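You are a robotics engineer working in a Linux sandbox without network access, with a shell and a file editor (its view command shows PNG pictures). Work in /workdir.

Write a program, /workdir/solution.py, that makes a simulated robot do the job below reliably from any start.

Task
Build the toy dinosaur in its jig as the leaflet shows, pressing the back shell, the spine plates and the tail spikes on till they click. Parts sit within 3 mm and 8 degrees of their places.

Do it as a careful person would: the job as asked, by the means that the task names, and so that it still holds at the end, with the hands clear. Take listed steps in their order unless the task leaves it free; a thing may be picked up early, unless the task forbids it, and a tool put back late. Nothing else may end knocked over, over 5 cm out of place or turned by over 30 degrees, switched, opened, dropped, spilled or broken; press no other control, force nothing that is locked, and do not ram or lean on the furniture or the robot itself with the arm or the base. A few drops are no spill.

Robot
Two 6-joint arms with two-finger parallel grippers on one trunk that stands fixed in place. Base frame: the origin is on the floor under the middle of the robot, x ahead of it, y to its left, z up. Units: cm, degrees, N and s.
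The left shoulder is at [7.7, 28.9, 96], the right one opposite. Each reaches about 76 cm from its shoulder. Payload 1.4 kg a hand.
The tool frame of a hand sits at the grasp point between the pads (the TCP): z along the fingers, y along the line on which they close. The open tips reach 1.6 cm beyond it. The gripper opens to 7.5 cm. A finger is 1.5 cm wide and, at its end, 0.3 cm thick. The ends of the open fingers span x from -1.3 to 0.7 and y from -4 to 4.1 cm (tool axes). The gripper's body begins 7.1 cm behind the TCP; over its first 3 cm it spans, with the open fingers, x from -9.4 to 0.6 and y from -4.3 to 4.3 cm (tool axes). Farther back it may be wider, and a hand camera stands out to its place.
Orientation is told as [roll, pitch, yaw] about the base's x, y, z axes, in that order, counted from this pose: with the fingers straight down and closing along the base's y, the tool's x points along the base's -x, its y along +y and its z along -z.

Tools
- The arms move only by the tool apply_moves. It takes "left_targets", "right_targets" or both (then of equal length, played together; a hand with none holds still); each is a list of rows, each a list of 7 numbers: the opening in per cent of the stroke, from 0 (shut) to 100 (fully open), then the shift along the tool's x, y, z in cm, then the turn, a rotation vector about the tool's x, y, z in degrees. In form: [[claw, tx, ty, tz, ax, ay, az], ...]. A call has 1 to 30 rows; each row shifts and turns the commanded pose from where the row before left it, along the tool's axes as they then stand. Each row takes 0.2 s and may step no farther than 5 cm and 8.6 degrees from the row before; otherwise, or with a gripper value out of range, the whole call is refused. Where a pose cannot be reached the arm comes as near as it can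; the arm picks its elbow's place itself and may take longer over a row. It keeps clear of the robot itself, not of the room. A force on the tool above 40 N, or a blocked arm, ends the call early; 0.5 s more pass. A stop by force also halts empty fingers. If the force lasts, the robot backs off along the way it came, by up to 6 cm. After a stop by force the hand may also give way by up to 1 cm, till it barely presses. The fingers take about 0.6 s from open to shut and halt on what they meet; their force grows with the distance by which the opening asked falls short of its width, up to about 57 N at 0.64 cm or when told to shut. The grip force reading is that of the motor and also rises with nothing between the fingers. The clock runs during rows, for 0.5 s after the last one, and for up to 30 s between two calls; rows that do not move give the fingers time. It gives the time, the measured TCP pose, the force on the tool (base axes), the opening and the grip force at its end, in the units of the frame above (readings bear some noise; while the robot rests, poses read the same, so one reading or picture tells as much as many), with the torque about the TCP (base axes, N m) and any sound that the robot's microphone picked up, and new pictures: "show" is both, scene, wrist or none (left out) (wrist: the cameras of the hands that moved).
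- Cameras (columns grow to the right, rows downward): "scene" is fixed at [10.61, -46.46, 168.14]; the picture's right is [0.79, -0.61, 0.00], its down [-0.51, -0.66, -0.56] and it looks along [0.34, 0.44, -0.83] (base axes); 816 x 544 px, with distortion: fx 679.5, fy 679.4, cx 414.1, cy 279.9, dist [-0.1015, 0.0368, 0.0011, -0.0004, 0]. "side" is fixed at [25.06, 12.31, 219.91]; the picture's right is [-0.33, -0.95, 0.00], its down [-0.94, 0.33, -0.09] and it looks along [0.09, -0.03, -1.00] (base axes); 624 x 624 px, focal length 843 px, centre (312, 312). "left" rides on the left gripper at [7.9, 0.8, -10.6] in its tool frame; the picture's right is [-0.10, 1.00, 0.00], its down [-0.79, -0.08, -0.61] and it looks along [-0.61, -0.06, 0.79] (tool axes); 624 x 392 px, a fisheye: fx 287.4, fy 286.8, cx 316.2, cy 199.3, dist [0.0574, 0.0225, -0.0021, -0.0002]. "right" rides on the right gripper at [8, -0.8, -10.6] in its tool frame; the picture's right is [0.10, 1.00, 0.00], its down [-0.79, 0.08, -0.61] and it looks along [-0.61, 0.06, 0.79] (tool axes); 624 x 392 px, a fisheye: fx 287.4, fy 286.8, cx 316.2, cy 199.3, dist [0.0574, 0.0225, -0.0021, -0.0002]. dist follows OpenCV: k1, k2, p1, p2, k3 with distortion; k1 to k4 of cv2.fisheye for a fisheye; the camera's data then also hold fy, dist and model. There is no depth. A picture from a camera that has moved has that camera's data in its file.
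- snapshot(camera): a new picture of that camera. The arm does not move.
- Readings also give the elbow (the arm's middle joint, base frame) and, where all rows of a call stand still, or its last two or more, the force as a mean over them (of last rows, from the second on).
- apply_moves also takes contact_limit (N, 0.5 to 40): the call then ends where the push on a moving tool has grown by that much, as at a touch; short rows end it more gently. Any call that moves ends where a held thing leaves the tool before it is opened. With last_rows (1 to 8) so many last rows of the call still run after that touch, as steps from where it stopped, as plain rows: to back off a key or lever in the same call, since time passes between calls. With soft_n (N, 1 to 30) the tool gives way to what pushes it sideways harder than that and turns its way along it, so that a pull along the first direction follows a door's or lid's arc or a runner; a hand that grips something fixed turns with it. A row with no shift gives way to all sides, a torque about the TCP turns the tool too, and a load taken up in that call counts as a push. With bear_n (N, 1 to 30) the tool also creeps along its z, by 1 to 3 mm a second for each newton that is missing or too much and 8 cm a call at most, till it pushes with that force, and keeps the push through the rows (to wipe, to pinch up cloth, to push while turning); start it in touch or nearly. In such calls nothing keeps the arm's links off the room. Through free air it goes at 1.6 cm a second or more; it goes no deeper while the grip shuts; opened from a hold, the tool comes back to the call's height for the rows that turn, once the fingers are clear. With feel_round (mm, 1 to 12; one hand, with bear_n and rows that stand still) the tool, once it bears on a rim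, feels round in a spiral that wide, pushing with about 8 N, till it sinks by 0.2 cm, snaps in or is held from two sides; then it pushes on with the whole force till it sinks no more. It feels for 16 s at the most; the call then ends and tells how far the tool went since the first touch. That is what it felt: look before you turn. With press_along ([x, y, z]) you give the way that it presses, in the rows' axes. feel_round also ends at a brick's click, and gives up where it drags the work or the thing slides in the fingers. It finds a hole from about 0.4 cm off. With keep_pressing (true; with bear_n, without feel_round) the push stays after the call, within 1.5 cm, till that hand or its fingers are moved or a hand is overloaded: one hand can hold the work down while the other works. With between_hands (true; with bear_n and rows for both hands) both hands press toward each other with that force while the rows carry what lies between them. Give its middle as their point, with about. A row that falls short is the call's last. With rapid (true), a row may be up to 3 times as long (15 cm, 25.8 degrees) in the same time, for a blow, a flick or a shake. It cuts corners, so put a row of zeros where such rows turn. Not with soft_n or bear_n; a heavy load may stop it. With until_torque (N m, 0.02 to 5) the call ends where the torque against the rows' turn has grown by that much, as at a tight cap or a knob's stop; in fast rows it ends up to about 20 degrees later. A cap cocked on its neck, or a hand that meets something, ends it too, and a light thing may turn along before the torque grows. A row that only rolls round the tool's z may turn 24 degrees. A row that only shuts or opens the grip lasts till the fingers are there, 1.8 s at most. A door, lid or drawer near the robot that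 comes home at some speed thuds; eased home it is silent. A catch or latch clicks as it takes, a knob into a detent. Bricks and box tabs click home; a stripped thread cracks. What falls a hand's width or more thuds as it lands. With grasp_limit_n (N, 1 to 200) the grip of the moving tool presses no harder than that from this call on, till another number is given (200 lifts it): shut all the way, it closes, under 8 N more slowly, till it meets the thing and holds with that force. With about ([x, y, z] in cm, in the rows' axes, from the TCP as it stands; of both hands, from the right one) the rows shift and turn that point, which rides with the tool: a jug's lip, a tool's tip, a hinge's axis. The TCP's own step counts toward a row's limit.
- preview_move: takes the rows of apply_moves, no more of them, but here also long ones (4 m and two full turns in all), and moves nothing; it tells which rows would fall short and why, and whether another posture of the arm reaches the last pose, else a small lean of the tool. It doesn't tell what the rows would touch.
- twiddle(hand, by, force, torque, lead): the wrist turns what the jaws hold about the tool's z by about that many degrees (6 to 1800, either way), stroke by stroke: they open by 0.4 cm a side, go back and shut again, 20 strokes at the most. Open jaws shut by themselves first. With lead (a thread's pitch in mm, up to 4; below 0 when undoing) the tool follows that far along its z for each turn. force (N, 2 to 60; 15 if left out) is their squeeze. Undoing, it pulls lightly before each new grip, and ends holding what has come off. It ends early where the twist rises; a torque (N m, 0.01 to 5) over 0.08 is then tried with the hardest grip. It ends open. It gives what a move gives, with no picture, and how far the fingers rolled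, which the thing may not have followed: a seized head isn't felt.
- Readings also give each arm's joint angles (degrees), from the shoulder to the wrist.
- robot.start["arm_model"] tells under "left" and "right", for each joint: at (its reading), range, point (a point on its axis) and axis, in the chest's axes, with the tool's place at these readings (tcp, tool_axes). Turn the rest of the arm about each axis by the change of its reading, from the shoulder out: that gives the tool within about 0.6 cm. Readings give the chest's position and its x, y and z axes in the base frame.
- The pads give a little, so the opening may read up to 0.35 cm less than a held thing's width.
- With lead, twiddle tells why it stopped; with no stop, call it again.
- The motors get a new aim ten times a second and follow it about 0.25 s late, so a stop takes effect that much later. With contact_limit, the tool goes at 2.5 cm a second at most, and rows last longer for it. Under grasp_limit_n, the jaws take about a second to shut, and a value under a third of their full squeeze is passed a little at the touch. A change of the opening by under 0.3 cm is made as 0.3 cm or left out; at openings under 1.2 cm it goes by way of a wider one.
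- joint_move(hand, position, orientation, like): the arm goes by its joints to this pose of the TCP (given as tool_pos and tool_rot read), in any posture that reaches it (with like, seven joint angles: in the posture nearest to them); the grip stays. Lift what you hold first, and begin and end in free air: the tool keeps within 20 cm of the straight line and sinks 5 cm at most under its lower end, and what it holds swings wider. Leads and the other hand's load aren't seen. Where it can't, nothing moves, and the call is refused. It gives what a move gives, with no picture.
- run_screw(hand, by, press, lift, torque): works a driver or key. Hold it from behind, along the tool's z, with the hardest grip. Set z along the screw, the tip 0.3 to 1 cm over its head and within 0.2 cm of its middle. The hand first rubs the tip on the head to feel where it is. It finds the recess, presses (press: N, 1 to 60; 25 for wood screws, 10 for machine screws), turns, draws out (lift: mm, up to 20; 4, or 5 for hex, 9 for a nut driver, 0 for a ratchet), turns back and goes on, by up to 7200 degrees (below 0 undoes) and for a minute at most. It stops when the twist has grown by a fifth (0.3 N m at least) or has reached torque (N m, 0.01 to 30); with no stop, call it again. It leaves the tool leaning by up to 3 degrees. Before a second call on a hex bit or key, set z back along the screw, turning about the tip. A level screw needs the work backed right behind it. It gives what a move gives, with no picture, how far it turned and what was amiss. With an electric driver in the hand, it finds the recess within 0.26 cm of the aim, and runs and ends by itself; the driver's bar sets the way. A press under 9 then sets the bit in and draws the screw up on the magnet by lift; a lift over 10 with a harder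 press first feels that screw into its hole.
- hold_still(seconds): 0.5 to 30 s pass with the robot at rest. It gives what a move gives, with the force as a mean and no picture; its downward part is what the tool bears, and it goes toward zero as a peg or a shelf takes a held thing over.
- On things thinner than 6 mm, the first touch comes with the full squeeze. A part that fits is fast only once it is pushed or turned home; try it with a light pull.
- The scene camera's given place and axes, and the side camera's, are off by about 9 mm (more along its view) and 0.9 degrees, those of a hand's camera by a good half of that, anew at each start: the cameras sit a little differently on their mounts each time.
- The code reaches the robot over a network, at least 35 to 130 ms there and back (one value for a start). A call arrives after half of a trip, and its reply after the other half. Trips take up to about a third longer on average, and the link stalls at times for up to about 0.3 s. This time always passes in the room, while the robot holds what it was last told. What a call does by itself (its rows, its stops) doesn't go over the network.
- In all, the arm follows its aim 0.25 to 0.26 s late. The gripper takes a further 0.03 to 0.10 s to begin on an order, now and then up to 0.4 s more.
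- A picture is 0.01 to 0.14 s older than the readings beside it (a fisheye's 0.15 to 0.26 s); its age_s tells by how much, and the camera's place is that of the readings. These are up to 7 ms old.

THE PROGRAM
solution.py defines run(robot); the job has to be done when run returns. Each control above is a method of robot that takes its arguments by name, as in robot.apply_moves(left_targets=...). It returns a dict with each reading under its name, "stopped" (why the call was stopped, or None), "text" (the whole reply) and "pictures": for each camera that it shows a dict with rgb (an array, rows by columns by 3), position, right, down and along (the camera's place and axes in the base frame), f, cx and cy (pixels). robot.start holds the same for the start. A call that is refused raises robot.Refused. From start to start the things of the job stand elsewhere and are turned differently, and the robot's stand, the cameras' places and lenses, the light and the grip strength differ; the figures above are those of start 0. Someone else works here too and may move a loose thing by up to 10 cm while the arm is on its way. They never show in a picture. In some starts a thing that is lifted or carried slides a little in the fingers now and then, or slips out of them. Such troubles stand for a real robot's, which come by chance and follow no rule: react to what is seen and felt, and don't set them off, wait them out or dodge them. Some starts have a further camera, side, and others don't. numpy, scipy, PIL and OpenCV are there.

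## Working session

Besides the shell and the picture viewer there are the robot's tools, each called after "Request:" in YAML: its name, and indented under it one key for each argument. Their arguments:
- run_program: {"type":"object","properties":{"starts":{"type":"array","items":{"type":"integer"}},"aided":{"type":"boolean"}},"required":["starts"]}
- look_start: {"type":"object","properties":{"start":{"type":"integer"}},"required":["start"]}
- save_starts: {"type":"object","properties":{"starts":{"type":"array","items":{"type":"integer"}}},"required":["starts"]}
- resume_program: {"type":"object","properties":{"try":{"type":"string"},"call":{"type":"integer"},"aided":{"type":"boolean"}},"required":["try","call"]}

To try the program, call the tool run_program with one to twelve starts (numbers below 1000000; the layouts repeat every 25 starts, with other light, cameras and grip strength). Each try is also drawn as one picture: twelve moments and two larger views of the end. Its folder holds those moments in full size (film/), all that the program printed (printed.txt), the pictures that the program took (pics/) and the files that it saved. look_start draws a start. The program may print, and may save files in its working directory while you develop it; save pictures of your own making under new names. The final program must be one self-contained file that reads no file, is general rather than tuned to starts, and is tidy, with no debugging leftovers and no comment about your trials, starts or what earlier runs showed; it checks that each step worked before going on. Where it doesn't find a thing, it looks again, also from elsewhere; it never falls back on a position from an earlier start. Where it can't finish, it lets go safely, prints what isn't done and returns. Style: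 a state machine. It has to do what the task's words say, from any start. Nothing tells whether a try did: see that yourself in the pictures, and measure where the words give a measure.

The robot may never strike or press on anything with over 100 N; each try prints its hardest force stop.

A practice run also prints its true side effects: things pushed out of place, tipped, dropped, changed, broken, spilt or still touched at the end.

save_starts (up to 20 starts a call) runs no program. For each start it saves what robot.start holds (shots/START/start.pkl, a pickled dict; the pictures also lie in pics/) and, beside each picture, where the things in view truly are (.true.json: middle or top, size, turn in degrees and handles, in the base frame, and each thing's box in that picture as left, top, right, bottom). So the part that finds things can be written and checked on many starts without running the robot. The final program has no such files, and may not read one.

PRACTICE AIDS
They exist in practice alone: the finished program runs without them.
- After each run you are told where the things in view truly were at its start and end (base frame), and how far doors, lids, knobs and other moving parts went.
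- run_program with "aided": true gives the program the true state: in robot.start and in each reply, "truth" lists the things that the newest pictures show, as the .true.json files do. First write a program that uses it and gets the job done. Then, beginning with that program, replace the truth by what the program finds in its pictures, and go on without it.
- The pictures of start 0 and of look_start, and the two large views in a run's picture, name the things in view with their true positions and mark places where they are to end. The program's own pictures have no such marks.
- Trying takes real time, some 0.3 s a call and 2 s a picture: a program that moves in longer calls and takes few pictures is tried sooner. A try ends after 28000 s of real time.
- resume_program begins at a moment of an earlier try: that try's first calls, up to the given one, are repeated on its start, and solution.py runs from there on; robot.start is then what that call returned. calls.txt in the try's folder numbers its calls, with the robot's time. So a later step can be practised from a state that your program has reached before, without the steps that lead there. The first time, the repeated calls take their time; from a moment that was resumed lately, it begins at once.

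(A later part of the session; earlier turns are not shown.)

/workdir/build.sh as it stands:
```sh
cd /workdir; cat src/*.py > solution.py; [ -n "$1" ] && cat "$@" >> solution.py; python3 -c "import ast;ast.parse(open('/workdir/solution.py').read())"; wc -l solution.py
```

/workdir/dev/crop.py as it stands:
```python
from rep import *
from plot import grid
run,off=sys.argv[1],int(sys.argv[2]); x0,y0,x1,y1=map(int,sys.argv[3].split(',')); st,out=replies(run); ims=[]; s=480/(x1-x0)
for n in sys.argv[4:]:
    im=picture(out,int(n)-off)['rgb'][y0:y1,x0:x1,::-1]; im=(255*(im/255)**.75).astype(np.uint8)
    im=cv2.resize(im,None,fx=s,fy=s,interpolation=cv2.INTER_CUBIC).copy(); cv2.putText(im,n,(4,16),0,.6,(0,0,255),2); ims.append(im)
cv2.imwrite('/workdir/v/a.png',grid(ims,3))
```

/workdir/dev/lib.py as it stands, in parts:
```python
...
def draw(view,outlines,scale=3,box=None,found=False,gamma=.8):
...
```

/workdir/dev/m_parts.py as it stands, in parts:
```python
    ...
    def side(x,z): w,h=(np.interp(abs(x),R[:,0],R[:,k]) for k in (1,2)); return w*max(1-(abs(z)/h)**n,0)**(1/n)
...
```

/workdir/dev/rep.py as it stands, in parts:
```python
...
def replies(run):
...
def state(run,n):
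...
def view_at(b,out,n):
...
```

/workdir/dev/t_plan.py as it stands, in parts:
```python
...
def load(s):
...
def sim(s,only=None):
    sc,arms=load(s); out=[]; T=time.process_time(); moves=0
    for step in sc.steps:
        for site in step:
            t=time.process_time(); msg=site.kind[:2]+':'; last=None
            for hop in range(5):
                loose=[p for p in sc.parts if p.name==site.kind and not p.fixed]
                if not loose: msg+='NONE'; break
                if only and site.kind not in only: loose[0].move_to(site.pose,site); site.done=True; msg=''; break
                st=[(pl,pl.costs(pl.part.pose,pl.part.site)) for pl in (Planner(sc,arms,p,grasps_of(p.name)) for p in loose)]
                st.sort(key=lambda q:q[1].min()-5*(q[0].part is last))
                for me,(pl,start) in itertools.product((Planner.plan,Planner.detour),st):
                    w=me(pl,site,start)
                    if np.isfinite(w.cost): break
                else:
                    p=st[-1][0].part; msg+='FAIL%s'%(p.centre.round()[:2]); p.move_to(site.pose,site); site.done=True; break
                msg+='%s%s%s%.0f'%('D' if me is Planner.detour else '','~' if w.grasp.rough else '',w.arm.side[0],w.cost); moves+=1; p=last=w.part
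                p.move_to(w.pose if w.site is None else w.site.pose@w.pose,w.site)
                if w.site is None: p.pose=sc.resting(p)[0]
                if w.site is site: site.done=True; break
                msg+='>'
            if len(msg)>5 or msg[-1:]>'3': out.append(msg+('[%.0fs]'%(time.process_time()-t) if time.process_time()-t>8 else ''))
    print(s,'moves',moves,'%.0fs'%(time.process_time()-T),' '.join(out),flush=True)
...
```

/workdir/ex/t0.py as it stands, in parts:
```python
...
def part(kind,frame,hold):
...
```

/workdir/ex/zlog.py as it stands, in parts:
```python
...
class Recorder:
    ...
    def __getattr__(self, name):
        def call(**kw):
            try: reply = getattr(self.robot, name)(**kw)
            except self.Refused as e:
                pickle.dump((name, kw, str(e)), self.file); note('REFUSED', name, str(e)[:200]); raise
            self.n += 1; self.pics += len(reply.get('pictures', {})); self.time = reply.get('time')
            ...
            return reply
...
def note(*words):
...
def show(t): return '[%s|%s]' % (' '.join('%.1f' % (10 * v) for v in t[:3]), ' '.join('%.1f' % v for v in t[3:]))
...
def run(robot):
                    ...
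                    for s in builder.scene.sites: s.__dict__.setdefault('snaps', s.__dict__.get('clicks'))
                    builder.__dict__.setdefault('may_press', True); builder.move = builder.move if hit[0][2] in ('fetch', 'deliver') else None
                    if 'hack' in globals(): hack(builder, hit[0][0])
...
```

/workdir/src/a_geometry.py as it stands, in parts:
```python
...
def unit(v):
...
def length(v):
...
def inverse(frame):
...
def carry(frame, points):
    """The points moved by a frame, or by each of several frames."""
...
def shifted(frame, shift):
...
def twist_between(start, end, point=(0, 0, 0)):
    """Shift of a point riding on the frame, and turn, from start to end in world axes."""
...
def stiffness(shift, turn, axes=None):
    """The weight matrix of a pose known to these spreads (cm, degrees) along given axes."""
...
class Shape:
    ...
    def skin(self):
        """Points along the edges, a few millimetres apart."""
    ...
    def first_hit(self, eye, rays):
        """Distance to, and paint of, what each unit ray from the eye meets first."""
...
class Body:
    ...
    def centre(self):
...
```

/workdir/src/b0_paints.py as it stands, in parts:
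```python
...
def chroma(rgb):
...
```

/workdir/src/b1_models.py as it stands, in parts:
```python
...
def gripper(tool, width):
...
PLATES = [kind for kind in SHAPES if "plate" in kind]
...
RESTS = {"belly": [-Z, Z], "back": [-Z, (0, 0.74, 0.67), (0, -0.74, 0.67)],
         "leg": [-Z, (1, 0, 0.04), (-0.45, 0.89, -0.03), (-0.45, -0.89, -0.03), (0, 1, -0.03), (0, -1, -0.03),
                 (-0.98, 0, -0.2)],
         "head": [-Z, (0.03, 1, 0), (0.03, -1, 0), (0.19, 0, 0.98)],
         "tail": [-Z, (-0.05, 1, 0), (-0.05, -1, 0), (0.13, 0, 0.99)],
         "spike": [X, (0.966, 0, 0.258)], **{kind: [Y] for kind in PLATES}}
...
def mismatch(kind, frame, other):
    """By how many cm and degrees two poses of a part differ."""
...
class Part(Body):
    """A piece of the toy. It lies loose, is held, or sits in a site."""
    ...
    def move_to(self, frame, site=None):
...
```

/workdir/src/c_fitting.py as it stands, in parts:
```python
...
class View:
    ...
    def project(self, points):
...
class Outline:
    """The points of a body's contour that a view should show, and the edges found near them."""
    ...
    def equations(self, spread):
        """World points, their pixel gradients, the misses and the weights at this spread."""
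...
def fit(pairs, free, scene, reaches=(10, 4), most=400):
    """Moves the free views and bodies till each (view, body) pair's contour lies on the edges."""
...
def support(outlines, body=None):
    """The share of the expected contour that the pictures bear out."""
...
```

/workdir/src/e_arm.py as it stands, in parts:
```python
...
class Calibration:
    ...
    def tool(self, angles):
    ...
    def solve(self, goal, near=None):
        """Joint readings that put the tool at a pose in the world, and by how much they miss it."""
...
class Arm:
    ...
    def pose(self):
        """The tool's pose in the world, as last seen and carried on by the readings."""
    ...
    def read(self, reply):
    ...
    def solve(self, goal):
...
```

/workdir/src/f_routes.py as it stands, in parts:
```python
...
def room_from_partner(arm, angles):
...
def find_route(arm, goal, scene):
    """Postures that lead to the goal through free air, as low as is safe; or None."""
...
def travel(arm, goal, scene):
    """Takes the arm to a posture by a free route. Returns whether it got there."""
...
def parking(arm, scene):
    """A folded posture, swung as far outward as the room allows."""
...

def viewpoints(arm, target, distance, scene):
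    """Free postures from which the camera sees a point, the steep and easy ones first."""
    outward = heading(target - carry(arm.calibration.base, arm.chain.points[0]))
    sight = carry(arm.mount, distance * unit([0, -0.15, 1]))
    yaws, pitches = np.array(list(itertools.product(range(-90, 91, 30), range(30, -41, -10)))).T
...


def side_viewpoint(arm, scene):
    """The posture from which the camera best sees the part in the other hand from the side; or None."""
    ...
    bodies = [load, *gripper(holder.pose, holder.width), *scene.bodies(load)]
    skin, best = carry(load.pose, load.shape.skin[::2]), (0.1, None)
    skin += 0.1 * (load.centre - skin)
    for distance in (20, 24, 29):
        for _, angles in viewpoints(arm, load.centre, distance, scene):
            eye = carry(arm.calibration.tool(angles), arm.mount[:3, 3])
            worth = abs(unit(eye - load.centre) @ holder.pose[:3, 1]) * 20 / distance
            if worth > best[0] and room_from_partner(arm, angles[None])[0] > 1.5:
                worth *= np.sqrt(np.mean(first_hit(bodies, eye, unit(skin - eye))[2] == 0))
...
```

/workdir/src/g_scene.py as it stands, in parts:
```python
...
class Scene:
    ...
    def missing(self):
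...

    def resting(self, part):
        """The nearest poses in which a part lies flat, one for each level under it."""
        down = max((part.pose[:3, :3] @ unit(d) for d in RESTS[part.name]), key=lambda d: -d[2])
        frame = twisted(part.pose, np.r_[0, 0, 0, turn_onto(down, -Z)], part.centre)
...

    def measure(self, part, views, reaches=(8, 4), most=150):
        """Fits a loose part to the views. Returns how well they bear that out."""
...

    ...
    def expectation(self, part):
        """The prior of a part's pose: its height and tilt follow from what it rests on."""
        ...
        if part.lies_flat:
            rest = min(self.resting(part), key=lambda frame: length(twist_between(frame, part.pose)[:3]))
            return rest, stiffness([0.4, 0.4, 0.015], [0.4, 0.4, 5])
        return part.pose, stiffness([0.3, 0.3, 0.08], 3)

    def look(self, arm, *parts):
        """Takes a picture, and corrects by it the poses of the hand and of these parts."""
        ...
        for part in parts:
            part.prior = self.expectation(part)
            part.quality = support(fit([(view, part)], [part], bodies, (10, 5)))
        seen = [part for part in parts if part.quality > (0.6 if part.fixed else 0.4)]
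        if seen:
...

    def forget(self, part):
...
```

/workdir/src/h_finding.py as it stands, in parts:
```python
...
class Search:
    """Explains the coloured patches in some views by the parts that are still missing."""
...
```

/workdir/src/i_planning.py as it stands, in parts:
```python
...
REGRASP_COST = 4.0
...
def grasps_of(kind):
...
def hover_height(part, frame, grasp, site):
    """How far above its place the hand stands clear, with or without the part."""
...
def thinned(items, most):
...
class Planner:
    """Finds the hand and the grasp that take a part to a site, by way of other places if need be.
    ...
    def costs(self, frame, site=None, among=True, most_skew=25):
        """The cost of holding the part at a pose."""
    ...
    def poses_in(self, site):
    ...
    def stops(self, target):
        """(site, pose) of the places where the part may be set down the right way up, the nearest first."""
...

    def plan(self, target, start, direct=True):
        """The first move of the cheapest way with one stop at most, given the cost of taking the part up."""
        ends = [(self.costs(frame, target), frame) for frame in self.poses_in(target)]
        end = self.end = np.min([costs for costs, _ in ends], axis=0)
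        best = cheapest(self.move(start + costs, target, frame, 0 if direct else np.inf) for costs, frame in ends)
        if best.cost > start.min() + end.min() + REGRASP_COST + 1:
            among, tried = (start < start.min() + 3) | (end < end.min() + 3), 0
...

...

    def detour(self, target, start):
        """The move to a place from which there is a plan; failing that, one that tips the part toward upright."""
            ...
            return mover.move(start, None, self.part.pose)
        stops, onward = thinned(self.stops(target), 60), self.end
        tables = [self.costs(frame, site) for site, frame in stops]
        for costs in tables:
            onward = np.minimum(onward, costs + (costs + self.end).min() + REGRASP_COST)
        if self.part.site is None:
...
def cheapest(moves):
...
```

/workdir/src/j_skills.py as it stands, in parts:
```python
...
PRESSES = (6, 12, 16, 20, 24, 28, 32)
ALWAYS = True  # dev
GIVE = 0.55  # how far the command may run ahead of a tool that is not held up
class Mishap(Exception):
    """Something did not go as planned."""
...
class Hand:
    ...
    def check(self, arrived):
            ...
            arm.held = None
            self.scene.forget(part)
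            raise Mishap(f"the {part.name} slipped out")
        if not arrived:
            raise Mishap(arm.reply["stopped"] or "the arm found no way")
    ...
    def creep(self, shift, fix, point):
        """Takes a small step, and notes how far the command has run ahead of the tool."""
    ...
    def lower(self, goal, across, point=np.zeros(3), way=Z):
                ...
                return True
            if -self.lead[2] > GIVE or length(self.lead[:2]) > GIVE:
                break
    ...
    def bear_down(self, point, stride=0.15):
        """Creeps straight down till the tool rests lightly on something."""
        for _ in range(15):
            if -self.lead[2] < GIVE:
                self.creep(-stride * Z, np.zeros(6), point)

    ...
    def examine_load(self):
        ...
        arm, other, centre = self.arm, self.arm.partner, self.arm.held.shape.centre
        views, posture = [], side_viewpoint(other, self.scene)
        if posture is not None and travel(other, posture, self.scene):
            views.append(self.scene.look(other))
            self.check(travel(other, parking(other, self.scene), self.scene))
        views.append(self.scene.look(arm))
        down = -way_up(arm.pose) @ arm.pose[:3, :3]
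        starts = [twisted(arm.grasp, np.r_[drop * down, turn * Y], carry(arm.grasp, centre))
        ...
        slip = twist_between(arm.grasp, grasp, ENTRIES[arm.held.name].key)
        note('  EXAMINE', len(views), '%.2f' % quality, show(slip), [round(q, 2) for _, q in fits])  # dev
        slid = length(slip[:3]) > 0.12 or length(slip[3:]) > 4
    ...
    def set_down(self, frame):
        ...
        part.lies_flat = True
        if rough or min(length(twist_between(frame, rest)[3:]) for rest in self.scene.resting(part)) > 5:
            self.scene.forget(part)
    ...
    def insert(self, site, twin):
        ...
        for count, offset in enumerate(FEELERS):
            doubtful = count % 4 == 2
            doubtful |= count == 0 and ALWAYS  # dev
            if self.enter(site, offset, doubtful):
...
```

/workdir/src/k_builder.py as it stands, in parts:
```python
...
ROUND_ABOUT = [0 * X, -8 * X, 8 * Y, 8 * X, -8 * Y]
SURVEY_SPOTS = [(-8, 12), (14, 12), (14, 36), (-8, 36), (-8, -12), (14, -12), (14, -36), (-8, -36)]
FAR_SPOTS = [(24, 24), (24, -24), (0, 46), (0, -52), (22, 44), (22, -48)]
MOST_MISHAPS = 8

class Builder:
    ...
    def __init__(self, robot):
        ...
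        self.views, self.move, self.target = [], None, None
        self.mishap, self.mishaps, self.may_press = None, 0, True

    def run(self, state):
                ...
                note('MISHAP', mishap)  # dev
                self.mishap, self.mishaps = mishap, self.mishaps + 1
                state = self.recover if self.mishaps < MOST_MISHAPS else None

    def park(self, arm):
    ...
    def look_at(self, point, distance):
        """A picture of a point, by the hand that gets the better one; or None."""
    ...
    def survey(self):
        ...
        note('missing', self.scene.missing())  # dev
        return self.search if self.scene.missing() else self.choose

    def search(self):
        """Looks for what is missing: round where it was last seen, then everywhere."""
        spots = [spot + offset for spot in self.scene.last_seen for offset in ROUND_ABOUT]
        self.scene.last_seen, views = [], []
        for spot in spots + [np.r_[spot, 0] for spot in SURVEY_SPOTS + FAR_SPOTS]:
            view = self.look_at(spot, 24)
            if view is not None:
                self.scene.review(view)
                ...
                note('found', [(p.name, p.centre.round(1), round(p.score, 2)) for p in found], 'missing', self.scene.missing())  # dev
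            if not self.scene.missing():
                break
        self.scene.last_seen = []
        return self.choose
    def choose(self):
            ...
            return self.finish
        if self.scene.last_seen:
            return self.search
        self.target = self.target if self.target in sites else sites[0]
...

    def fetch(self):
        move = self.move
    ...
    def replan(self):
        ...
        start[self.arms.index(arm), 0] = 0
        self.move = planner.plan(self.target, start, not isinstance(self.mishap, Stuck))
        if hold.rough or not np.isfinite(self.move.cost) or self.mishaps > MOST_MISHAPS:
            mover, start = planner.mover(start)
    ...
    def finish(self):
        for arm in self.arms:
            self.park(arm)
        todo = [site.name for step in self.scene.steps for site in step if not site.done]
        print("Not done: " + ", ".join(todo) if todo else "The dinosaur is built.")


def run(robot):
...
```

```bash
cd /workdir && python3 - <<'E'
p='src/f_routes.py'; s=open(p).read()
s=s.replace('''def viewpoints(arm, target, distance, scene):
    """Free postures from which the camera sees a point, the steep and easy ones first."""''','''def viewpoints(arm, target, distance, scene, aside=0.0):
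    """Free postures from which the camera sees a point ahead or aside, the steep and easy ones first."""''')
s=s.replace("unit([0, -0.15, 1]))","unit([aside, -0.15, 1]))")
s=s.replace('''    skin, best = carry(load.pose, load.shape.skin[::2]), (0.1, None)''','''    skin, best = carry(load.pose, load.shape.skin[::2]), (0.15, None)''')
s=s.replace('''    for distance in (20, 24, 29):
        for _, angles in viewpoints(arm, load.centre, distance, scene):''','''    for distance, aside in itertools.product((18, 21, 25, 30, 36), (-1, 0, 1)):
        for _, angles in viewpoints(arm, load.centre, distance, scene, aside):''')
s=s.replace("room_from_partner(arm, angles[None])[0] > 1.5","room_from_partner(arm, angles[None])[0] > 0.5")
open(p,'w').write(s)
E
cd dev; cat > dbg3.py <<'E'
from t_plan import *
for s in (26,25,32,46):
  sc,arms=load(s); out=[]
  for step in sc.steps:
    for site in step:
        p=[p for p in sc.parts if p.name==site.kind and not p.fixed]
        if not p: continue
        p=p[0]; pl=Planner(sc,arms,p,grasps_of(p.name)); fr=pl.poses_in(site)[0]; c=pl.costs(fr,site)
        for k in (0,1):
            if np.isfinite(c[k]).any() and site in (step[0],step[-1]):
                g=pl.grasps[np.argmin(c[k])]; a=arms[k]; a.calibration.angles=a.calibration.solve(shifted(fr@g.frame,Z*hover_height(p,fr,g,site)))[0]
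                a.held,a.grasp,a.width=p,inverse(g.frame),g.width; p.pose=a.pose@a.grasp; t=time.time(); q=side_viewpoint(a.partner,sc); t=time.time()-t
                if q is None: out.append(site.kind[:2]+a.side[0]+':None')
                else:
                    e=carry(a.partner.calibration.tool(q),a.partner.mount[:3,3])-p.centre; r=find_route(a.partner,q,sc)
                    out.append('%s%s:%.0f/%.2f%s'%(site.kind[:2],a.side[0],length(e),abs(unit(e)@a.pose[:3,1]),'' if r is not None else 'NOROUTE'))
                a.held=None; a.calibration.angles=parking(a,sc)
        p.move_to(site.pose,site); site.done=True
  print(s,'%.1fs'%t,' '.join(out),flush=True)
E
python3 dbg3.py; tail -3 plan1.txt
```

```text
26 0.5s bel:21/0.98NOROUTE ber:25/0.91 lel:25/0.96 ler:25/0.90 lel:21/0.98 ler:25/0.94 hel:25/0.92 her:21/0.85 tal:25/0.92 tar:25/0.85 bal:25/0.79 bar:25/0.94 sml:25/0.97NOROUTE smr:25/0.96 sml:25/0.83 smr:25/0.95 sml:25/0.93NOROUTE smr:25/0.97 sml:25/0.88 smr:25/0.95 spl:25/0.91 spr:25/0.84
25 0.4s bel:25/0.95 ber:25/0.95 lel:25/0.95 ler:21/0.77 lel:21/0.97 ler:25/0.95 hel:25/0.94 her:21/0.94 tal:21/0.83 tar:30/0.84 bal:25/0.86 bar:25/0.95 sml:30/0.83 smr:25/0.95 sml:25/0.95 smr:25/0.96NOROUTE sml:25/0.94 smr:25/0.92 sml:25/0.94 smr:25/0.96 spr:25/0.83
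32 0.4s bel:21/0.95 ber:21/0.94 lel:25/0.94 ler:18/0.91 lel:21/0.94 hel:25/0.76 tal:18/0.96 tar:25/0.95 bal:25/0.91 bar:21/0.94 sml:25/0.79 smr:18/0.91 sml:25/0.84 smr:21/0.93 sml:25/0.77 sml:25/0.96 smr:25/0.93 spl:25/0.91 spr:25/0.91
46 0.4s bel:21/0.96 ber:21/0.92 lel:25/0.98 ler:21/0.93 lel:25/0.97 hel:25/0.80 tal:21/0.89 tar:25/0.90 bal:25/0.92 bar:21/0.92 sml:25/0.83 smr:18/0.89 sml:25/0.92 smr:21/0.90 sml:25/0.81 sml:25/0.95 smr:25/0.95 spr:21/0.84
37 moves 26 46s le:l5>l1 le:l7>l0 he:r5>l0[8s] sm:r5>l0 sp:l5 sp:r9>r5 sp:r5 sp:r12>r5
38 moves 23 69s le:l5>r1 le:D~l58>r0[31s] sp:r4 sp:r5 sp:r7 sp:D~r15>r5[14s]
45 moves 27 88s le:l4>l0 le:D~l7>l0[28s] he:r4>l0[9s] sp:l9>l5[8s] sp:l5 sp:r10>r5 sp:D~r18>r9>r5[14s]
```

```bash
cd /workdir && python3 - <<'E'
p='src/f_routes.py'; s=open(p).read()
a=s.index("def side_viewpoint")
s=s[:a]+'''def side_viewpoints(arm, scene):
    """Postures from which the camera sees the part in the other hand from the side, the best first."""
    holder, load, found = arm.partner, arm.partner.held, []
    bodies = [load, *gripper(holder.pose, holder.width), *scene.bodies(load)]
    skin = 0.9 * carry(load.pose, load.shape.skin[::2]) + 0.1 * load.centre
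    for distance, aside in itertools.product((18, 21, 25, 30, 36), (-1, 0, 1)):
        for _, angles in viewpoints(arm, load.centre, distance, scene, aside):
            eye = carry(arm.calibration.tool(angles), arm.mount[:3, 3])
            squareness = abs(unit(eye - load.centre) @ holder.pose[:3, 1])
            if squareness > 0.5 and room_from_partner(arm, angles[None])[0] > 1:
                seen = np.mean(first_hit(bodies, eye, unit(skin - eye))[2] == 0)
                found += [(squareness * np.sqrt(seen) / distance, angles)] * int(seen > 0.15)
    return [angles for _, angles in sorted(found, key=lambda pair: -pair[0])]
'''
open(p,'w').write(s)
p='src/j_skills.py'; s=open(p).read()
s=s.replace('''        views, posture = [], side_viewpoint(other, self.scene)
        if posture is not None and travel(other, posture, self.scene):
            views.append(self.scene.look(other))
            self.check(travel(other, parking(other, self.scene), self.scene))
        views.append(self.scene.look(arm))
''','''        if not any(travel(other, posture, self.scene) for posture in side_viewpoints(other, self.scene)[:12]):
            note('  NO SIDE VIEW')  # dev
            return
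        views = [self.scene.look(other), self.scene.look(arm)]
        self.check(travel(other, parking(other, self.scene), self.scene))
''')
s=s.replace("[round(q, 2) for _, q in fits]","np.round([q for _, q in fits], 2)")
open(p,'w').write(s)
p='ex/zlog.py'; s=open(p).read()
s=s.replace("            try: reply = getattr","            if self.n > globals().get('LIMIT', 4500): raise RuntimeError('call limit')\n            try: reply = getattr")
open(p,'w').write(s)
E
cat > ex/exp6.py <<'E'


MOST_MISHAPS = 3
LIMIT = 1100
def hack(b, n):
    for s in b.scene.sites:
        if s.kind in PLATES and s.kind != 'large plate': s.done = True
E
bash build.sh ex/zlog.py ex/exp6.py; cat > lg.sh <<'E'
cut -c1-${W:-200} /workdir/runs/$1*/log.txt | grep -v "${2:-look#\|STATE\|lower\|width}"
E
tail -3 dev/plan1.txt
```

```text
2371 solution.py
37 moves 26 46s le:l5>l1 le:l7>l0 he:r5>l0[8s] sm:r5>l0 sp:l5 sp:r9>r5 sp:r5 sp:r12>r5
38 moves 23 69s le:l5>r1 le:D~l58>r0[31s] sp:r4 sp:r5 sp:r7 sp:D~r15>r5[14s]
45 moves 27 88s le:l4>l0 le:D~l7>l0[28s] he:r4>l0[9s] sp:l9>l5[8s] sp:l5 sp:r10>r5 sp:D~r18>r9>r5[14s]
```

Request:
resume_program:
  try: "022_start26"
  call: 564

```text
start 26: the program ran to its end; ended at 764 s after 149 calls; force stops 0; side effects: none; picture: runs/024_start26/film.png
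truly, at the start (base frame, cm): belly shell middle [32.0, 42.9, 74.1], turned 83.0 degrees; dinosaur leg middle [25.4, 45.1, 75.6], turned -37.0 degrees; dinosaur leg middle [40.0, 49.5, 74.8], turned -57.0 degrees; dinosaur leg middle [28.0, 22.4, 75.6], turned 172.0 degrees; dinosaur leg middle [54.6, 19.5, 75.6], turned -122.0 degrees; dinosaur head middle [28.9, -22.4, 74.1], turned -100.0 degrees; dinosaur tail middle [24.0, 0.7, 74.1], turned -80.0 degrees; back shell middle [59.6, 40.3, 74.2], turned 48.0 degrees; small spine plate middle [46.0, -21.0, 74.6], turned -90.0 degrees; medium spine plate middle [46.0, -31.0, 74.9], turned -90.0 degrees; large spine plate middle [51.5, -21.0, 75.2], turned -90.0 degrees; medium spine plate middle [46.0, -16.0, 74.9], turned -90.0 degrees; small spine plate middle [51.5, -16.0, 74.6], turned -90.0 degrees; medium spine plate middle [51.5, -26.0, 74.9], turned -90.0 degrees; small spine plate middle [46.0, -26.0, 74.6], turned -90.0 degrees; small spine plate middle [51.5, -31.0, 74.6], turned -90.0 degrees
truly, at the end (base frame, cm): belly shell middle [41.2, 9.9, 77.3], turned -90.0 degrees; dinosaur leg middle [44.5, 13.0, 76.7], turned -92.0 degrees; dinosaur leg middle [44.4, 6.7, 76.7], turned -90.0 degrees; dinosaur leg middle [37.7, 13.0, 76.6], turned 91.0 degrees; dinosaur leg middle [37.7, 6.6, 76.6], turned 94.0 degrees; dinosaur head middle [41.1, 20.2, 78.4], turned -89.0 degrees; dinosaur tail middle [41.0, -2.8, 78.3], turned -91.0 degrees; back shell middle [41.2, 9.9, 80.2], turned -90.0 degrees; small spine plate middle [46.0, -21.0, 74.6], turned -90.0 degrees; medium spine plate middle [46.0, -31.0, 74.9], turned -90.0 degrees; large spine plate middle [41.2, 9.9, 83.5], turned -90.0 degrees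; medium spine plate middle [46.0, -16.0, 74.9], turned -90.0 degrees; small spine plate middle [51.5, -16.0, 74.6], turned -90.0 degrees; medium spine plate middle [51.5, -26.0, 74.9], turned -90.0 degrees; small spine plate middle [46.0, -26.0, 74.6], turned -90.0 degrees; small spine plate middle [51.5, -31.0, 74.6], turned -90.0 degrees
calls 713 pics 22 sim 764 cpu 16 wall 203
```

```bash
cd /workdir; bash lg.sh 024 | head -90
```

```text
564 591s PLAN large plate on the back plan right cost 1.0 from [ 10.5 -30.8   2.3] to large plate on the back [-0.  0.  0.] grasp False [[0.0, 1.0, 0.0], [0.38, 0.0, -0.92], [-0.47, 0.0, 1.92]]
576 609s   at grasp [-3.5 0.2 6.3|-0.9 -0.0 0.0]
578 611s   grasp [2.2 -0.2 5.3|-0.1 -0.3 -0.3] glimpse [-0.1 0.0 0.1|-0.1 0.2 -0.2]
584 619s   held 0.35 [-0.0 0.1 0.2|0.1 -1.3 0.3] w 0.4
588 632s   EXAMINE 2 0.58 [0.2 0.1 -0.1|0.2 1.3 0.7] [0.57 0.56 0.57 0.58 0.53 0.57]
598 640s   enter -4,8,45 -6,8,45 5,13,31 -6,-12,27 17,18,41 | 19,7,79 > 151 [1.8 0.7 15.1|-0.0 0.0 -0.3] [-0.15 -0.2  -0.7 ]
603 645s   held 0.28 [-0.4 0.0 0.3|-0.3 -1.0 0.3] w 0.4
624 662s   enter -14,-3,42 6,12,36 -2,2,-13 | -5,3,35 -7,-1,23 -4,-4,23 -2,-2,13 -3,-0,14 -1,-2,13 12,4,3 > 15 [1.0 0.1 1.5|-0.3 -0.1 -0.1] [-0.09 -0.04 -0.58]
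627 665s   ! apply_moves None snap 
627 665s   press 16 [-0.9 -2.5 -4.5|-0.4 0.0 -0.1] [-0.3, 0.0, 17.9] ['snap']
638 674s PLAN tail spike plan right cost 10.5 from [ 14.8 -37.6   0.6] to None [ 10.  -17.    0.6] grasp False [[0.0, 1.0, 0.0], [0.92, 0.0, 0.38], [-1.18, 0.0, 0.19]]
648 691s   at grasp [-0.5 -0.3 -0.8|-0.1 0.4 0.0]
650 693s   grasp [-0.3 -0.1 -0.1|-0.3 -0.1 -0.1] glimpse [0.1 0.0 -0.1|-0.0 0.3 -0.0]
655 701s   held 0.72 [0.2 0.1 0.3|0.0 -0.3 0.3] w 1.06
661 706s   down [-1.9 -0.1 -0.1|-0.1 -0.0 0.1]
668 712s MISHAP the spike is not where it should be
676 722s found [] missing ['spike']
679 726s found [('spike', array([  9.9, -15.9,   0.6]), np.float64(0.63))] missing []
679 726s PLAN tail spike plan right cost 9.1 from [-17.1 -34.9   0.6] to None [-11.  -19.2   0.6] grasp False [[0.0, -1.0, 0.0], [1.0, 0.0, 0.0], [-1.28, 0.0, 0.68]]
694 746s   at grasp [-0.9 -0.5 -0.7|0.2 0.0 0.1]
696 748s   grasp [-0.9 -0.2 -0.7|0.2 0.2 0.8] glimpse [-0.1 0.0 0.2|-0.0 0.8 -0.1]
701 755s   held 0.63 [-0.5 0.1 0.7|0.0 1.4 -0.3] w 1.08
707 759s   down [-0.6 -1.0 0.4|-0.3 -0.7 0.2]
713 764s MISHAP the spike is not where it should be
```

```bash
cd /workdir/dev; grep 'look#\(65\|66\|67\|70\|71\)' ../runs/024*/log.txt | cut -c1-160; python3 crop.py 024_start26 564 200,60,440,240 650 655 668 696 701 713
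```

```text
650 693s  look#650 0.86 [-0.2 -0.2 0.3|-0.0 0.0 0.0] | spike 0.50 [-0.1 -0.7 0.0|0.0 0.1 0.2]
655 701s  look#655 0.63 [0.2 -0.5 -0.1|-0.1 0.1 -0.0]
668 712s  look#668 0.62 [-0.7 -0.2 -1.0|-0.1 0.2 -0.1] | spike 0.34 [0.0 0.0 0.0|0.0 0.0 0.0]
676 722s  look#676 0.76 [-0.6 -0.5 -0.3|0.1 0.3 -0.0]
679 726s  look#679 0.77 [0.3 0.3 -0.7|-0.0 -0.2 0.0]
701 755s  look#701 0.71 [-0.1 0.0 0.2|0.0 -0.0 -0.0]
713 764s  look#713 0.69 [-0.1 -0.2 -0.2|-0.1 -0.0 -0.0] | spike 0.06 [0.0 0.0 0.0|0.0 0.0 0.0]
```

View /workdir/v/a.png

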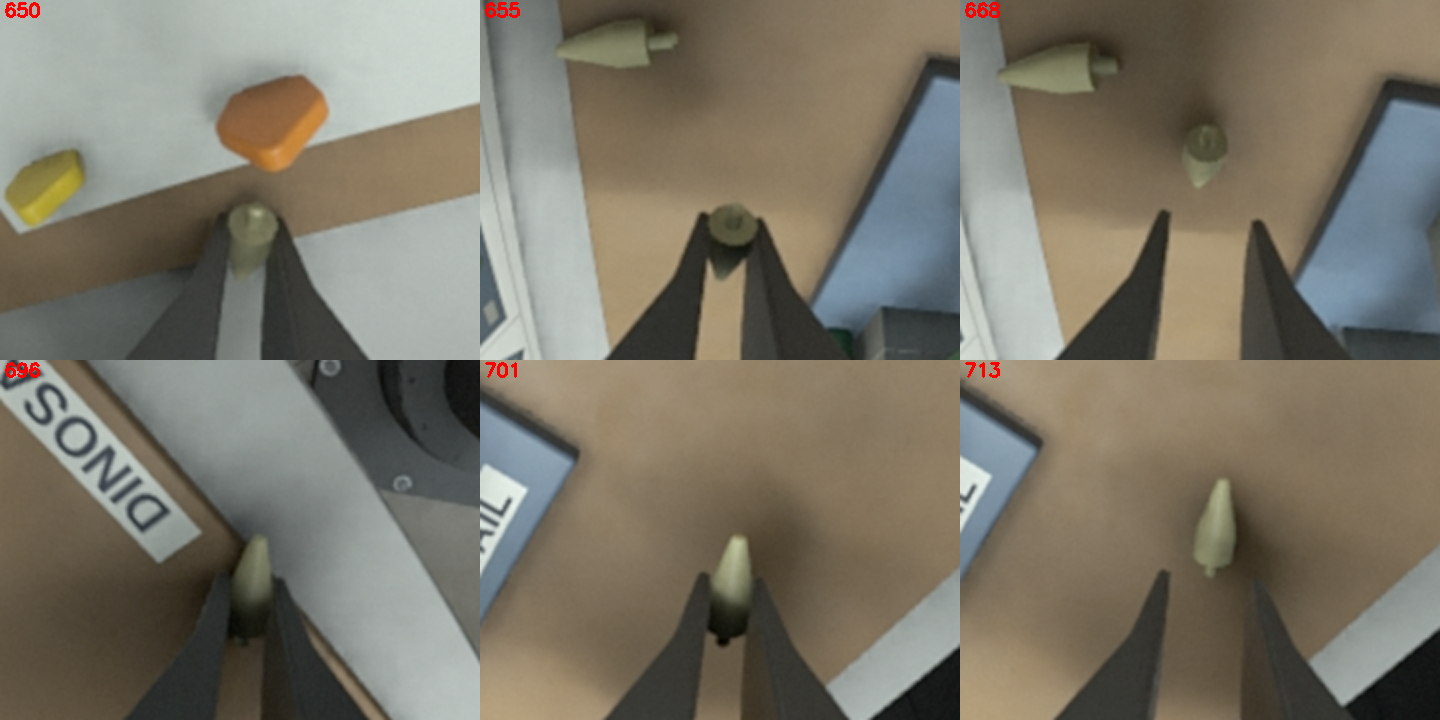

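```bash
cd /workdir/dev; cat > dbg4.py <<'E'
from rep import *
st,out=replies('024_start26'); ims=[]
for n in (668,713):
    b=state('024_start26',n); arm,v=view_at(b,out,n-564); m=b.move; p=Part('spike',m.pose); p.lies_flat=True
    o=Outline(v,p,b.scene.bodies()); o.search(6); o.equations(1.5); ims.append(draw(v,[o],5,(270,70,370,190)))
    p.prior=b.scene.expectation(p); print(show(twist_between(p.pose,p.prior[0],p.pivot)))
    o=fit([(v,p)],[p],b.scene.bodies(),(10,5)); print(support(o),show(twist_between(m.pose,p.pose,p.pivot))); ims.append(draw(v,o,5,(270,70,370,190)))
    c=v.project(p.centre).astype(int); print(c,chroma(v.image[c[1],c[0]]),v.image[c[1],c[0]],chroma(v.image[c[1],c[0]+25]))
cv2.imwrite('/workdir/v/a.png',np.hstack(ims))
E
python3 dbg4.py
```

```text
[0.0 0.0 0.0|0.0 0.0 0.0]
0.33686615274923043 [-1.6 1.0 -0.0|-0.1 -0.0 -2.6]
[320 140] [ 0.062 -0.336] [70.822 66.    44.337] [ 0.192 -0.212]
[0.0 0.0 0.0|0.0 0.0 0.0]
0.01895129552693991 [0.9 -1.9 -0.0|0.0 -0.0 0.4]
[316 141] [ 0.186 -0.205] [71.885 58.    45.382] [ 0.239 -0.321]
```

View /workdir/v/a.png

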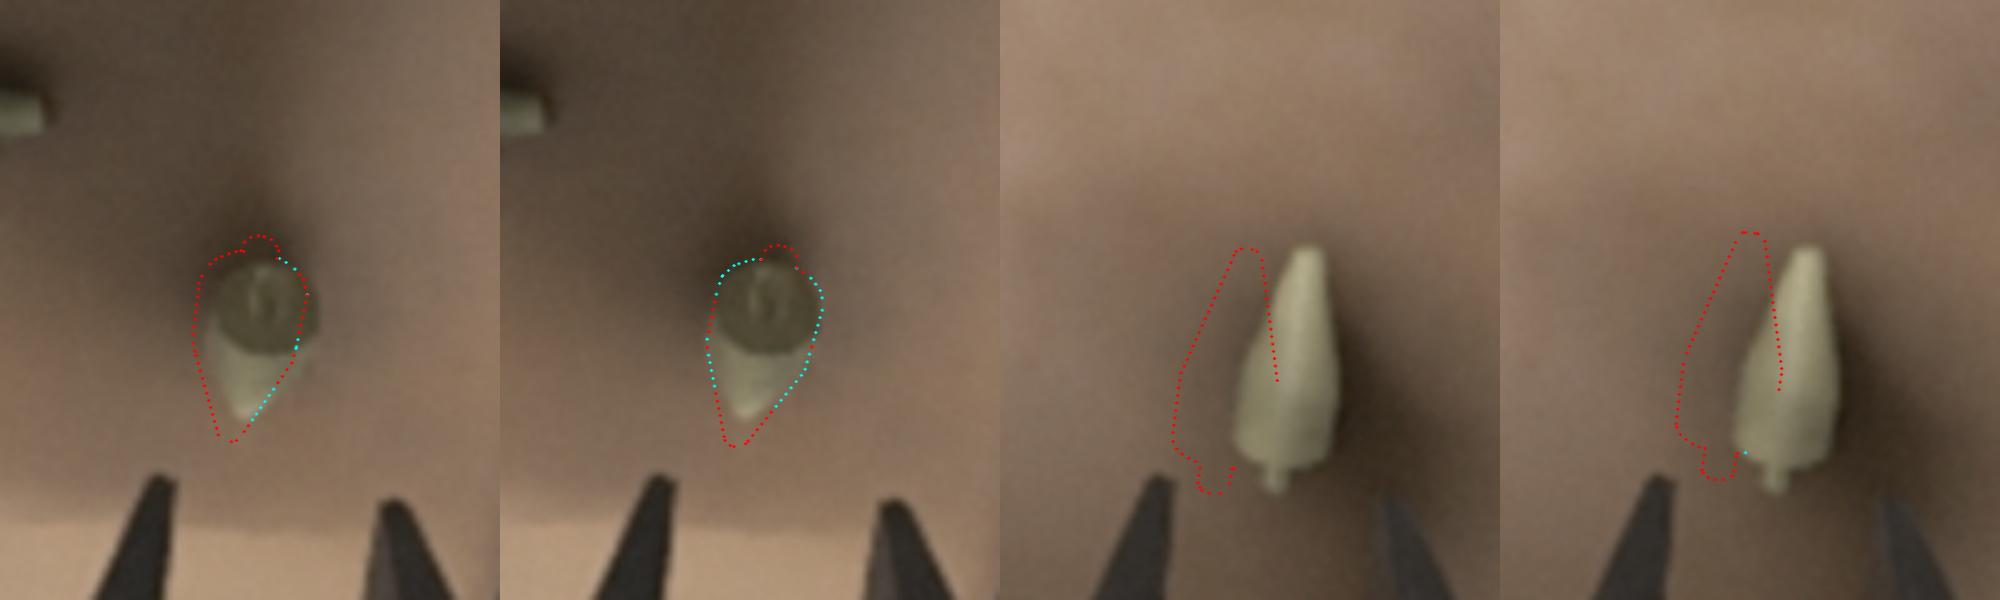

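```bash
cd /workdir && python3 - <<'E'
p='src/g_scene.py'; s=open(p).read()
s=s.replace('''    def resting(self, part):
        """The nearest poses in which a part lies flat, one for each level under it."""
        down = max((part.pose[:3, :3] @ unit(d) for d in RESTS[part.name]), key=lambda d: -d[2])''','''    def resting(self, part, downs=None):
        """The nearest poses in which a part lies flat, one for each level under it."""
        down = max((part.pose[:3, :3] @ unit(d) for d in downs or RESTS[part.name]), key=lambda d: -d[2])''')
s=s.replace('''    def look(self, arm, *parts):''','''    def track(self, part, view, bodies):
        """Fits a known part to a view. A loose spike may have rolled, or tipped onto its cone."""
        starts, fits = [part.pose], []
        if part.name == "spike" and part.lies_flat:
            rests = [self.nearest_rest(part, [down]) for down in RESTS[part.name]]
            starts = [rest @ pose(Y * roll) for rest in rests for roll in (0, -0.6, 0.6)]
        for part.pose in starts:
            part.prior = self.expectation(part)
            fits.append((support(fit([(view, part)], [part], bodies, (10, 5))), part.pose, part.prior))
        part.quality, part.pose, part.prior = max(fits, key=lambda found: found[0])

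    def look(self, arm, *parts):''')
s=s.replace('''            part.prior = self.expectation(part)
            part.quality = support(fit([(view, part)], [part], bodies, (10, 5)))
        seen''','''            self.track(part, view, bodies)
        seen''')
s=s.replace('''            rest = min(self.resting(part), key=lambda frame: length(twist_between(frame, part.pose)[:3]))
            return rest, stiffness(''','''            return self.nearest_rest(part), stiffness(''')
s=s.replace('''    def measure(self, part''','''    def nearest_rest(self, part, downs=None):
        return min(self.resting(part, downs), key=lambda frame: length(twist_between(frame, part.pose, part.pivot)[:3]))

    def measure(self, part''')
open(p,'w').write(s)

p='src/j_skills.py'; s=open(p).read()
s=s.replace('''            self.scene.forget(part)
            raise Mishap(f"the {part.name} is not where it should be")''','''            self.scene.forget(part)
            Search(self.scene, [view]).run()
            raise Mishap(f"the {part.name} is not where it should be")''')
s=s.replace("min(length(twist_between(frame, rest)[3:]) for rest in self.scene.resting(part)) > 5","mismatch(part.name, frame, self.scene.nearest_rest(part))[1] > 5")
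s=s.replace('''            if -self.lead[2] > GIVE or length(self.lead[:2]) > GIVE:''','''            if -self.lead[2] > 2 * GIVE or length(self.lead[:2]) > 2 * GIVE:''')
s=s.replace('''        for _ in range(15):
            if -self.lead[2] < GIVE:
                self.creep(-stride * Z, np.zeros(6), point)''','''        limit = np.clip(0.4 - self.lead[2], GIVE, 2.3 * GIVE)
        for _ in range(15):
            if -self.lead[2] < limit:
                self.creep(-stride * Z, np.zeros(6), point)''')
s=s.replace("doubtful = count % 4 == 2\n","doubtful = count % 4 == (0 if part.name == \"spike\" else 2)\n")
s=s.replace("ALWAYS = True","ALWAYS = False")
open(p,'w').write(s)

p='src/i_planning.py'; s=open(p).read()
s=s.replace('''    def plan(self, target, start, direct=True):
        """The first move of the cheapest way with one stop at most, given the cost of taking the part up."""
        ends = [(self.costs(frame, target), frame) for frame in self.poses_in(target)]
        end = self.end = np.min([costs for costs, _ in ends], axis=0)
        best = cheapest(self.move(start + costs, target, frame, 0 if direct else np.inf) for costs, frame in ends)
''','''    def ends(self, target):
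        """The cost of holding the part in the target, for each of its poses there."""
        return np.array([self.costs(frame, target) for frame in self.poses_in(target)])

    def plan(self, target, start, ends, direct=True):
        """The first move of the cheapest way with one stop at most, given the cost of taking the part up."""
        end = ends.min(0)
        best = cheapest(self.move(start + costs, target, frame, 0 if direct else np.inf)
                        for costs, frame in zip(ends, self.poses_in(target)))
''')
s=s.replace("def detour(self, target, start):","def detour(self, target, start, ends):")
s=s.replace("stops, onward = thinned(self.stops(target), 60), self.end","stops, onward = thinned(self.stops(target), 60), ends.min(0)")
s=s.replace("(costs + self.end).min()","(costs + ends.min(0)).min()")
s+='''

def next_move(scene, arms, parts, target):
    """The first move toward filling a site with one of these parts. Its cost is inf if there is none."""
    planners = [Planner(scene, arms, part, grasps_of(part.name)) for part in parts]
    ends = planners[0].ends(target)
    starts = [(planner, planner.costs(planner.part.pose, planner.part.site)) for planner in planners]
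    starts.sort(key=lambda pair: min((pair[1] + ends).min(), pair[1].min() + REGRASP_COST + 10))
    for method, (planner, start) in itertools.product((Planner.plan, Planner.detour), starts):
        move = method(planner, target, start, ends)
        if np.isfinite(move.cost):
            break
    return move
'''
open(p,'w').write(s)

p='src/k_builder.py'; s=open(p).read()
a=s.index("        if self.scene.last_seen:\n            return self.search"); b=s.index("    def fetch(self):")
s=s[:a]+'''        if self.target not in sites:
            self.target, self.setbacks = sites[0], 0
        if self.setbacks > MOST_SETBACKS:
            return self.finish
        if self.scene.last_seen:
            return self.search
        seated = self.target.part
        if seated is not None and seated.name == self.target.kind and self.may_press:
            return self.press_home
        parts = [part for part in self.scene.parts if part.name == self.target.kind and not part.fixed]
        if not parts:
            self.scene.last_seen.append(self.target.pose[:3, 3])
            raise Mishap(f"no {self.target.kind} is to be seen")
        self.move = next_move(self.scene, self.arms, parts if seated is None else [seated], self.target)
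        note('PLAN', self.target.name, self.move.arm.side, 'cost %.1f' % self.move.cost, 'from', self.move.part.centre.round(1), 'to', self.move.site and self.move.site.name, self.move.pose[:3, 3].round(1), 'rough' * self.move.grasp.rough, self.move.grasp.frame[:3].T.round(2).tolist()[1:])  # dev
        if not np.isfinite(self.move.cost):
            self.scene.forget(self.move.part)
            raise Mishap(f"no {self.target.kind} is within reach")
        self.setbacks += self.move.site is not self.target
        return self.fetch

'''+s[b:]
s=s.replace('''        spots = [spot + offset for spot in self.scene.last_seen for offset in ROUND_ABOUT]
        self.scene.last_seen, views = [], []
        for spot in spots + [np.r_[spot, 0] for spot in SURVEY_SPOTS + FAR_SPOTS]:
            view = self.look_at(spot, 24)
''','''        spots, views = [spot + offset for spot in self.scene.last_seen for offset in ROUND_ABOUT], []
        for spot in spots + [np.r_[spot, 0] for spot in SURVEY_SPOTS + FAR_SPOTS]:
            if not self.scene.missing():
                break
            view = self.look_at(spot, 24)
''')
s=s.replace('''            if not self.scene.missing():
                break
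        self.scene.last_seen = []''','''        self.scene.last_seen = []''')
s=s.replace("return self.search if self.scene.missing() else self.choose","return self.search")
s=s.replace('''                self.mishap, self.mishaps = mishap, self.mishaps + 1
                state = self.recover if self.mishaps < MOST_MISHAPS else None''','''                self.mishap, self.setbacks = mishap, self.setbacks + 1
                state = self.recover if self.setbacks < MOST_SETBACKS + 5 else self.report''')
s=s.replace("self.mishap, self.mishaps, self.may_press","self.mishap, self.setbacks, self.may_press").replace("MOST_MISHAPS = 8","MOST_SETBACKS = 8").replace("self.mishaps > MOST_MISHAPS","self.setbacks > MOST_SETBACKS")
s=s.replace("planner.plan(self.target, start, not","planner.plan(self.target, start, planner.ends(self.target), not")
s=s.replace('''            self.park(arm)
        todo =''','''            self.park(arm)
        return self.report

    def report(self):
        todo =''')
open(p,'w').write(s)
p='ex/zlog.py'; s=open(p).read()
s=s.replace("builder.__dict__.setdefault('may_press', True);","builder.__dict__.setdefault('may_press', True); builder.setbacks = 0;")
open(p,'w').write(s)
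p='dev/t_plan.py'; s=open(p).read()
a=s.index("                st=[(pl,"); b=s.index("moves+=1")
s=s[:a]+'''                w=next_move(sc,arms,loose,site)
                if not np.isfinite(w.cost): p=w.part; msg+='FAIL%s'%(p.centre.round()[:2]); p.move_to(site.pose,site); site.done=True; break
                msg+='%s%s%.0f'%('~' if w.grasp.rough else '',w.arm.side[0],w.cost); '''+s[b:]
s=s.replace("msg=site.kind[:2]+':'","msg=site.kind[:2]+':'; SITE=site").replace("            if len(msg)>5 or","            if not site.done: msg+=site.name+str(site.local[:3,3])\n            if len(msg)>5 or")
open(p,'w').write(s)
E
cat > ex/exp6.py <<'E'


MOST_SETBACKS = 4
LIMIT = 1250
def hack(b, n):
    for s in b.scene.sites:
        if s.kind in PLATES: s.done = True
E
bash build.sh ex/zlog.py ex/exp6.py; tail -2 dev/plan1.txt; cd dev; nohup python3 t_plan.py 25 46 47 > plan2.txt 2>&1 &
```

```text
2403 solution.py
46 moves 33 121s le:l7>l1[10s] le:Dl14>l7>l1[26s] he:r4>l0 ta:D~r11>l1[13s] ba:D~l9>l0[38s] sm:r7>l1 me:r8>l2 la:r9>l1 sm:r10>l1 me:r5 sm:r9>r1 sp:r4 sp:r9>r5 sp:r5 sp:r9>r5
47 moves 29 154s le:l5>l1 le:l5>l1 le:D~l18>l0[32s] he:Dr61>l1[63s] la:r6>l0 me:r6>l0 sm:r6>l0 sm:l4 sp:r4 sp:r5 sp:l13>r5 sp:D~l13>l5[18s]
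```

Request:
resume_program:
  try: "022_start26"
  call: 564

```text
start 26: the program ran to its end; ended at 938 s after 223 calls; force stops 0; side effects: none; picture: runs/025_start26/film.png
truly, at the start (base frame, cm): belly shell middle [32.0, 42.9, 74.1], turned 83.0 degrees; dinosaur leg middle [25.4, 45.1, 75.6], turned -37.0 degrees; dinosaur leg middle [40.0, 49.5, 74.8], turned -57.0 degrees; dinosaur leg middle [28.0, 22.4, 75.6], turned 172.0 degrees; dinosaur leg middle [54.6, 19.5, 75.6], turned -122.0 degrees; dinosaur head middle [28.9, -22.4, 74.1], turned -100.0 degrees; dinosaur tail middle [24.0, 0.7, 74.1], turned -80.0 degrees; back shell middle [59.6, 40.3, 74.2], turned 48.0 degrees; small spine plate middle [46.0, -21.0, 74.6], turned -90.0 degrees; medium spine plate middle [46.0, -31.0, 74.9], turned -90.0 degrees; large spine plate middle [51.5, -21.0, 75.2], turned -90.0 degrees; medium spine plate middle [46.0, -16.0, 74.9], turned -90.0 degrees; small spine plate middle [51.5, -16.0, 74.6], turned -90.0 degrees; medium spine plate middle [51.5, -26.0, 74.9], turned -90.0 degrees; small spine plate middle [46.0, -26.0, 74.6], turned -90.0 degrees; small spine plate middle [51.5, -31.0, 74.6], turned -90.0 degrees
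truly, at the end (base frame, cm): belly shell middle [41.1, 9.8, 77.3], turned -90.0 degrees; dinosaur leg middle [44.4, 13.0, 76.7], turned -92.0 degrees; dinosaur leg middle [44.4, 6.7, 76.7], turned -90.0 degrees; dinosaur leg middle [37.7, 13.0, 76.6], turned 91.0 degrees; dinosaur leg middle [37.7, 6.6, 76.6], turned 94.0 degrees; dinosaur head middle [41.0, 20.2, 78.4], turned -90.0 degrees; dinosaur tail middle [41.0, -2.8, 78.3], turned -91.0 degrees; back shell middle [41.1, 9.8, 80.2], turned -90.0 degrees; small spine plate middle [46.0, -21.0, 74.6], turned -90.0 degrees; medium spine plate middle [46.0, -31.0, 74.9], turned -90.0 degrees; large spine plate middle [51.5, -21.0, 75.2], turned -90.0 degrees; medium spine plate middle [46.0, -16.0, 74.9], turned -90.0 degrees; small spine plate middle [51.5, -16.0, 74.6], turned -90.0 degrees; medium spine plate middle [51.5, -26.0, 74.9], turned -90.0 degrees; small spine plate middle [46.0, -26.0, 74.6], turned -90.0 degrees; small spine plate middle [51.5, -31.0, 74.6], turned -90.0 degrees
Not done: tail spike, tail spike, tail spike, tail spike
calls 787 pics 38 sim 938 cpu 44 wall 368
```

```bash
cd /workdir; cat dev/plan2.txt; bash lg.sh 025 'look#\|STATE\|lower\|width\|held\|  grasp' | head -90
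```

```text
25 moves 31 106s le:l7>l0 le:l7>l1 me:r4 sm:r56>~r55>~r55>~r55>~r55>small plate on the tail[4.3  0.   2.14][50s] sp:r9>r5 sp:r9>r5 sp:~r19>l9>l5[15s] sp:~r12>l5[12s]
46 moves 32 140s le:l7>l1[12s] le:l14>l7>l1[31s] he:r4>l0[10s] ta:~r11>l1[16s] ba:~l9>l0[45s] sm:r7>l0 me:r8>l2 la:r9>l1 sm:r10>l1 me:r5 sm:r9>r1 sp:r4 sp:r5 sp:r5 sp:r9>r5
47 moves 29 155s le:l5>l1 le:l5>l1 le:~l18>l0[33s] he:r61>l1[63s] la:r6>l0 me:r6>l0 sm:r6>l0 sm:l6 sp:r4 sp:r5 sp:l13>r5 sp:~l13>l5[18s]
564 591s PLAN tail spike right cost 10.5 from [ 14.8 -37.6   0.6] to None [ 10.  -17.    0.6]  [[0.0, 1.0, 0.0], [0.92, 0.0, 0.38], [-1.18, 0.0, 0.19]]
581 617s   at grasp [-1.1 0.1 0.2|-0.4 0.3 -0.1]
595 632s   down [0.4 -0.1 -0.1|-0.3 -0.3 -0.2]
602 638s PLAN tail spike left cost 5.0 from [ 10.  -16.1   0.6] to tail spike [0. 0. 0.]  [[0.0, -1.0, 0.0], [0.71, 0.0, -0.71], [-0.91, 0.0, 1.59]]
613 660s MISHAP the spike is not where it should be
622 678s found [] missing ['spike']
625 682s found [('spike', array([  9.8, -16. ,   0.6]), np.float64(0.62))] missing []
625 682s PLAN tail spike right cost 10.6 from [  9.8 -16.    0.6] to None [ 10.  -17.    0.6]  [[0.0, 1.0, 0.0], [0.92, 0.0, 0.38], [-1.18, 0.0, 0.19]]
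641 703s   at grasp [-0.8 -0.3 0.1|-0.7 -0.4 0.2]
652 714s   down [-3.0 -1.5 -0.6|-0.4 0.5 0.0]
659 720s PLAN tail spike left cost 5.0 from [  9.7 -16.1   0.6] to tail spike [0. 0. 0.]  [[0.0, -1.0, 0.0], [0.71, 0.0, -0.71], [-0.91, 0.0, 1.59]]
686 754s   at grasp [1.1 -0.8 0.8|0.7 0.2 -0.0]
697 777s   EXAMINE 2 0.68 [4.6 0.5 -7.2|-0.2 -0.4 -0.4] [0.69 0.68 0.42 0.32 0.38 0.26]
697 777s MISHAP the spike has slid in the fingers
701 780s REPLAN cost 53.4 to None [-10.5  12.    1.4]
719 814s   down [1.1 -0.0 2.7|-0.6 0.3 0.2]
729 826s found [] missing ['spike']
732 830s found [] missing ['spike']
735 834s found [] missing ['spike']
738 839s found [] missing ['spike']
741 844s found [] missing ['spike']
744 848s found [] missing ['spike']
747 854s found [] missing ['spike']
750 858s found [] missing ['spike']
753 863s found [] missing ['spike']
757 873s found [] missing ['spike']
760 878s found [] missing ['spike']
763 883s found [] missing ['spike']
766 888s found [] missing ['spike']
770 897s found [] missing ['spike']
774 908s found [] missing ['spike']
778 919s found [('spike', array([-10.8,  10.5,   0.6]), np.float64(0.4))] missing []
778 919s PLAN tail spike left cost 4.5 from [-10.8  10.5   0.6] to tail spike [0. 0. 0.]  [[0.0, 1.0, 0.0], [0.87, 0.0, -0.5], [-1.11, 0.0, 1.32]]
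781 928s MISHAP the spike is not where it should be
```

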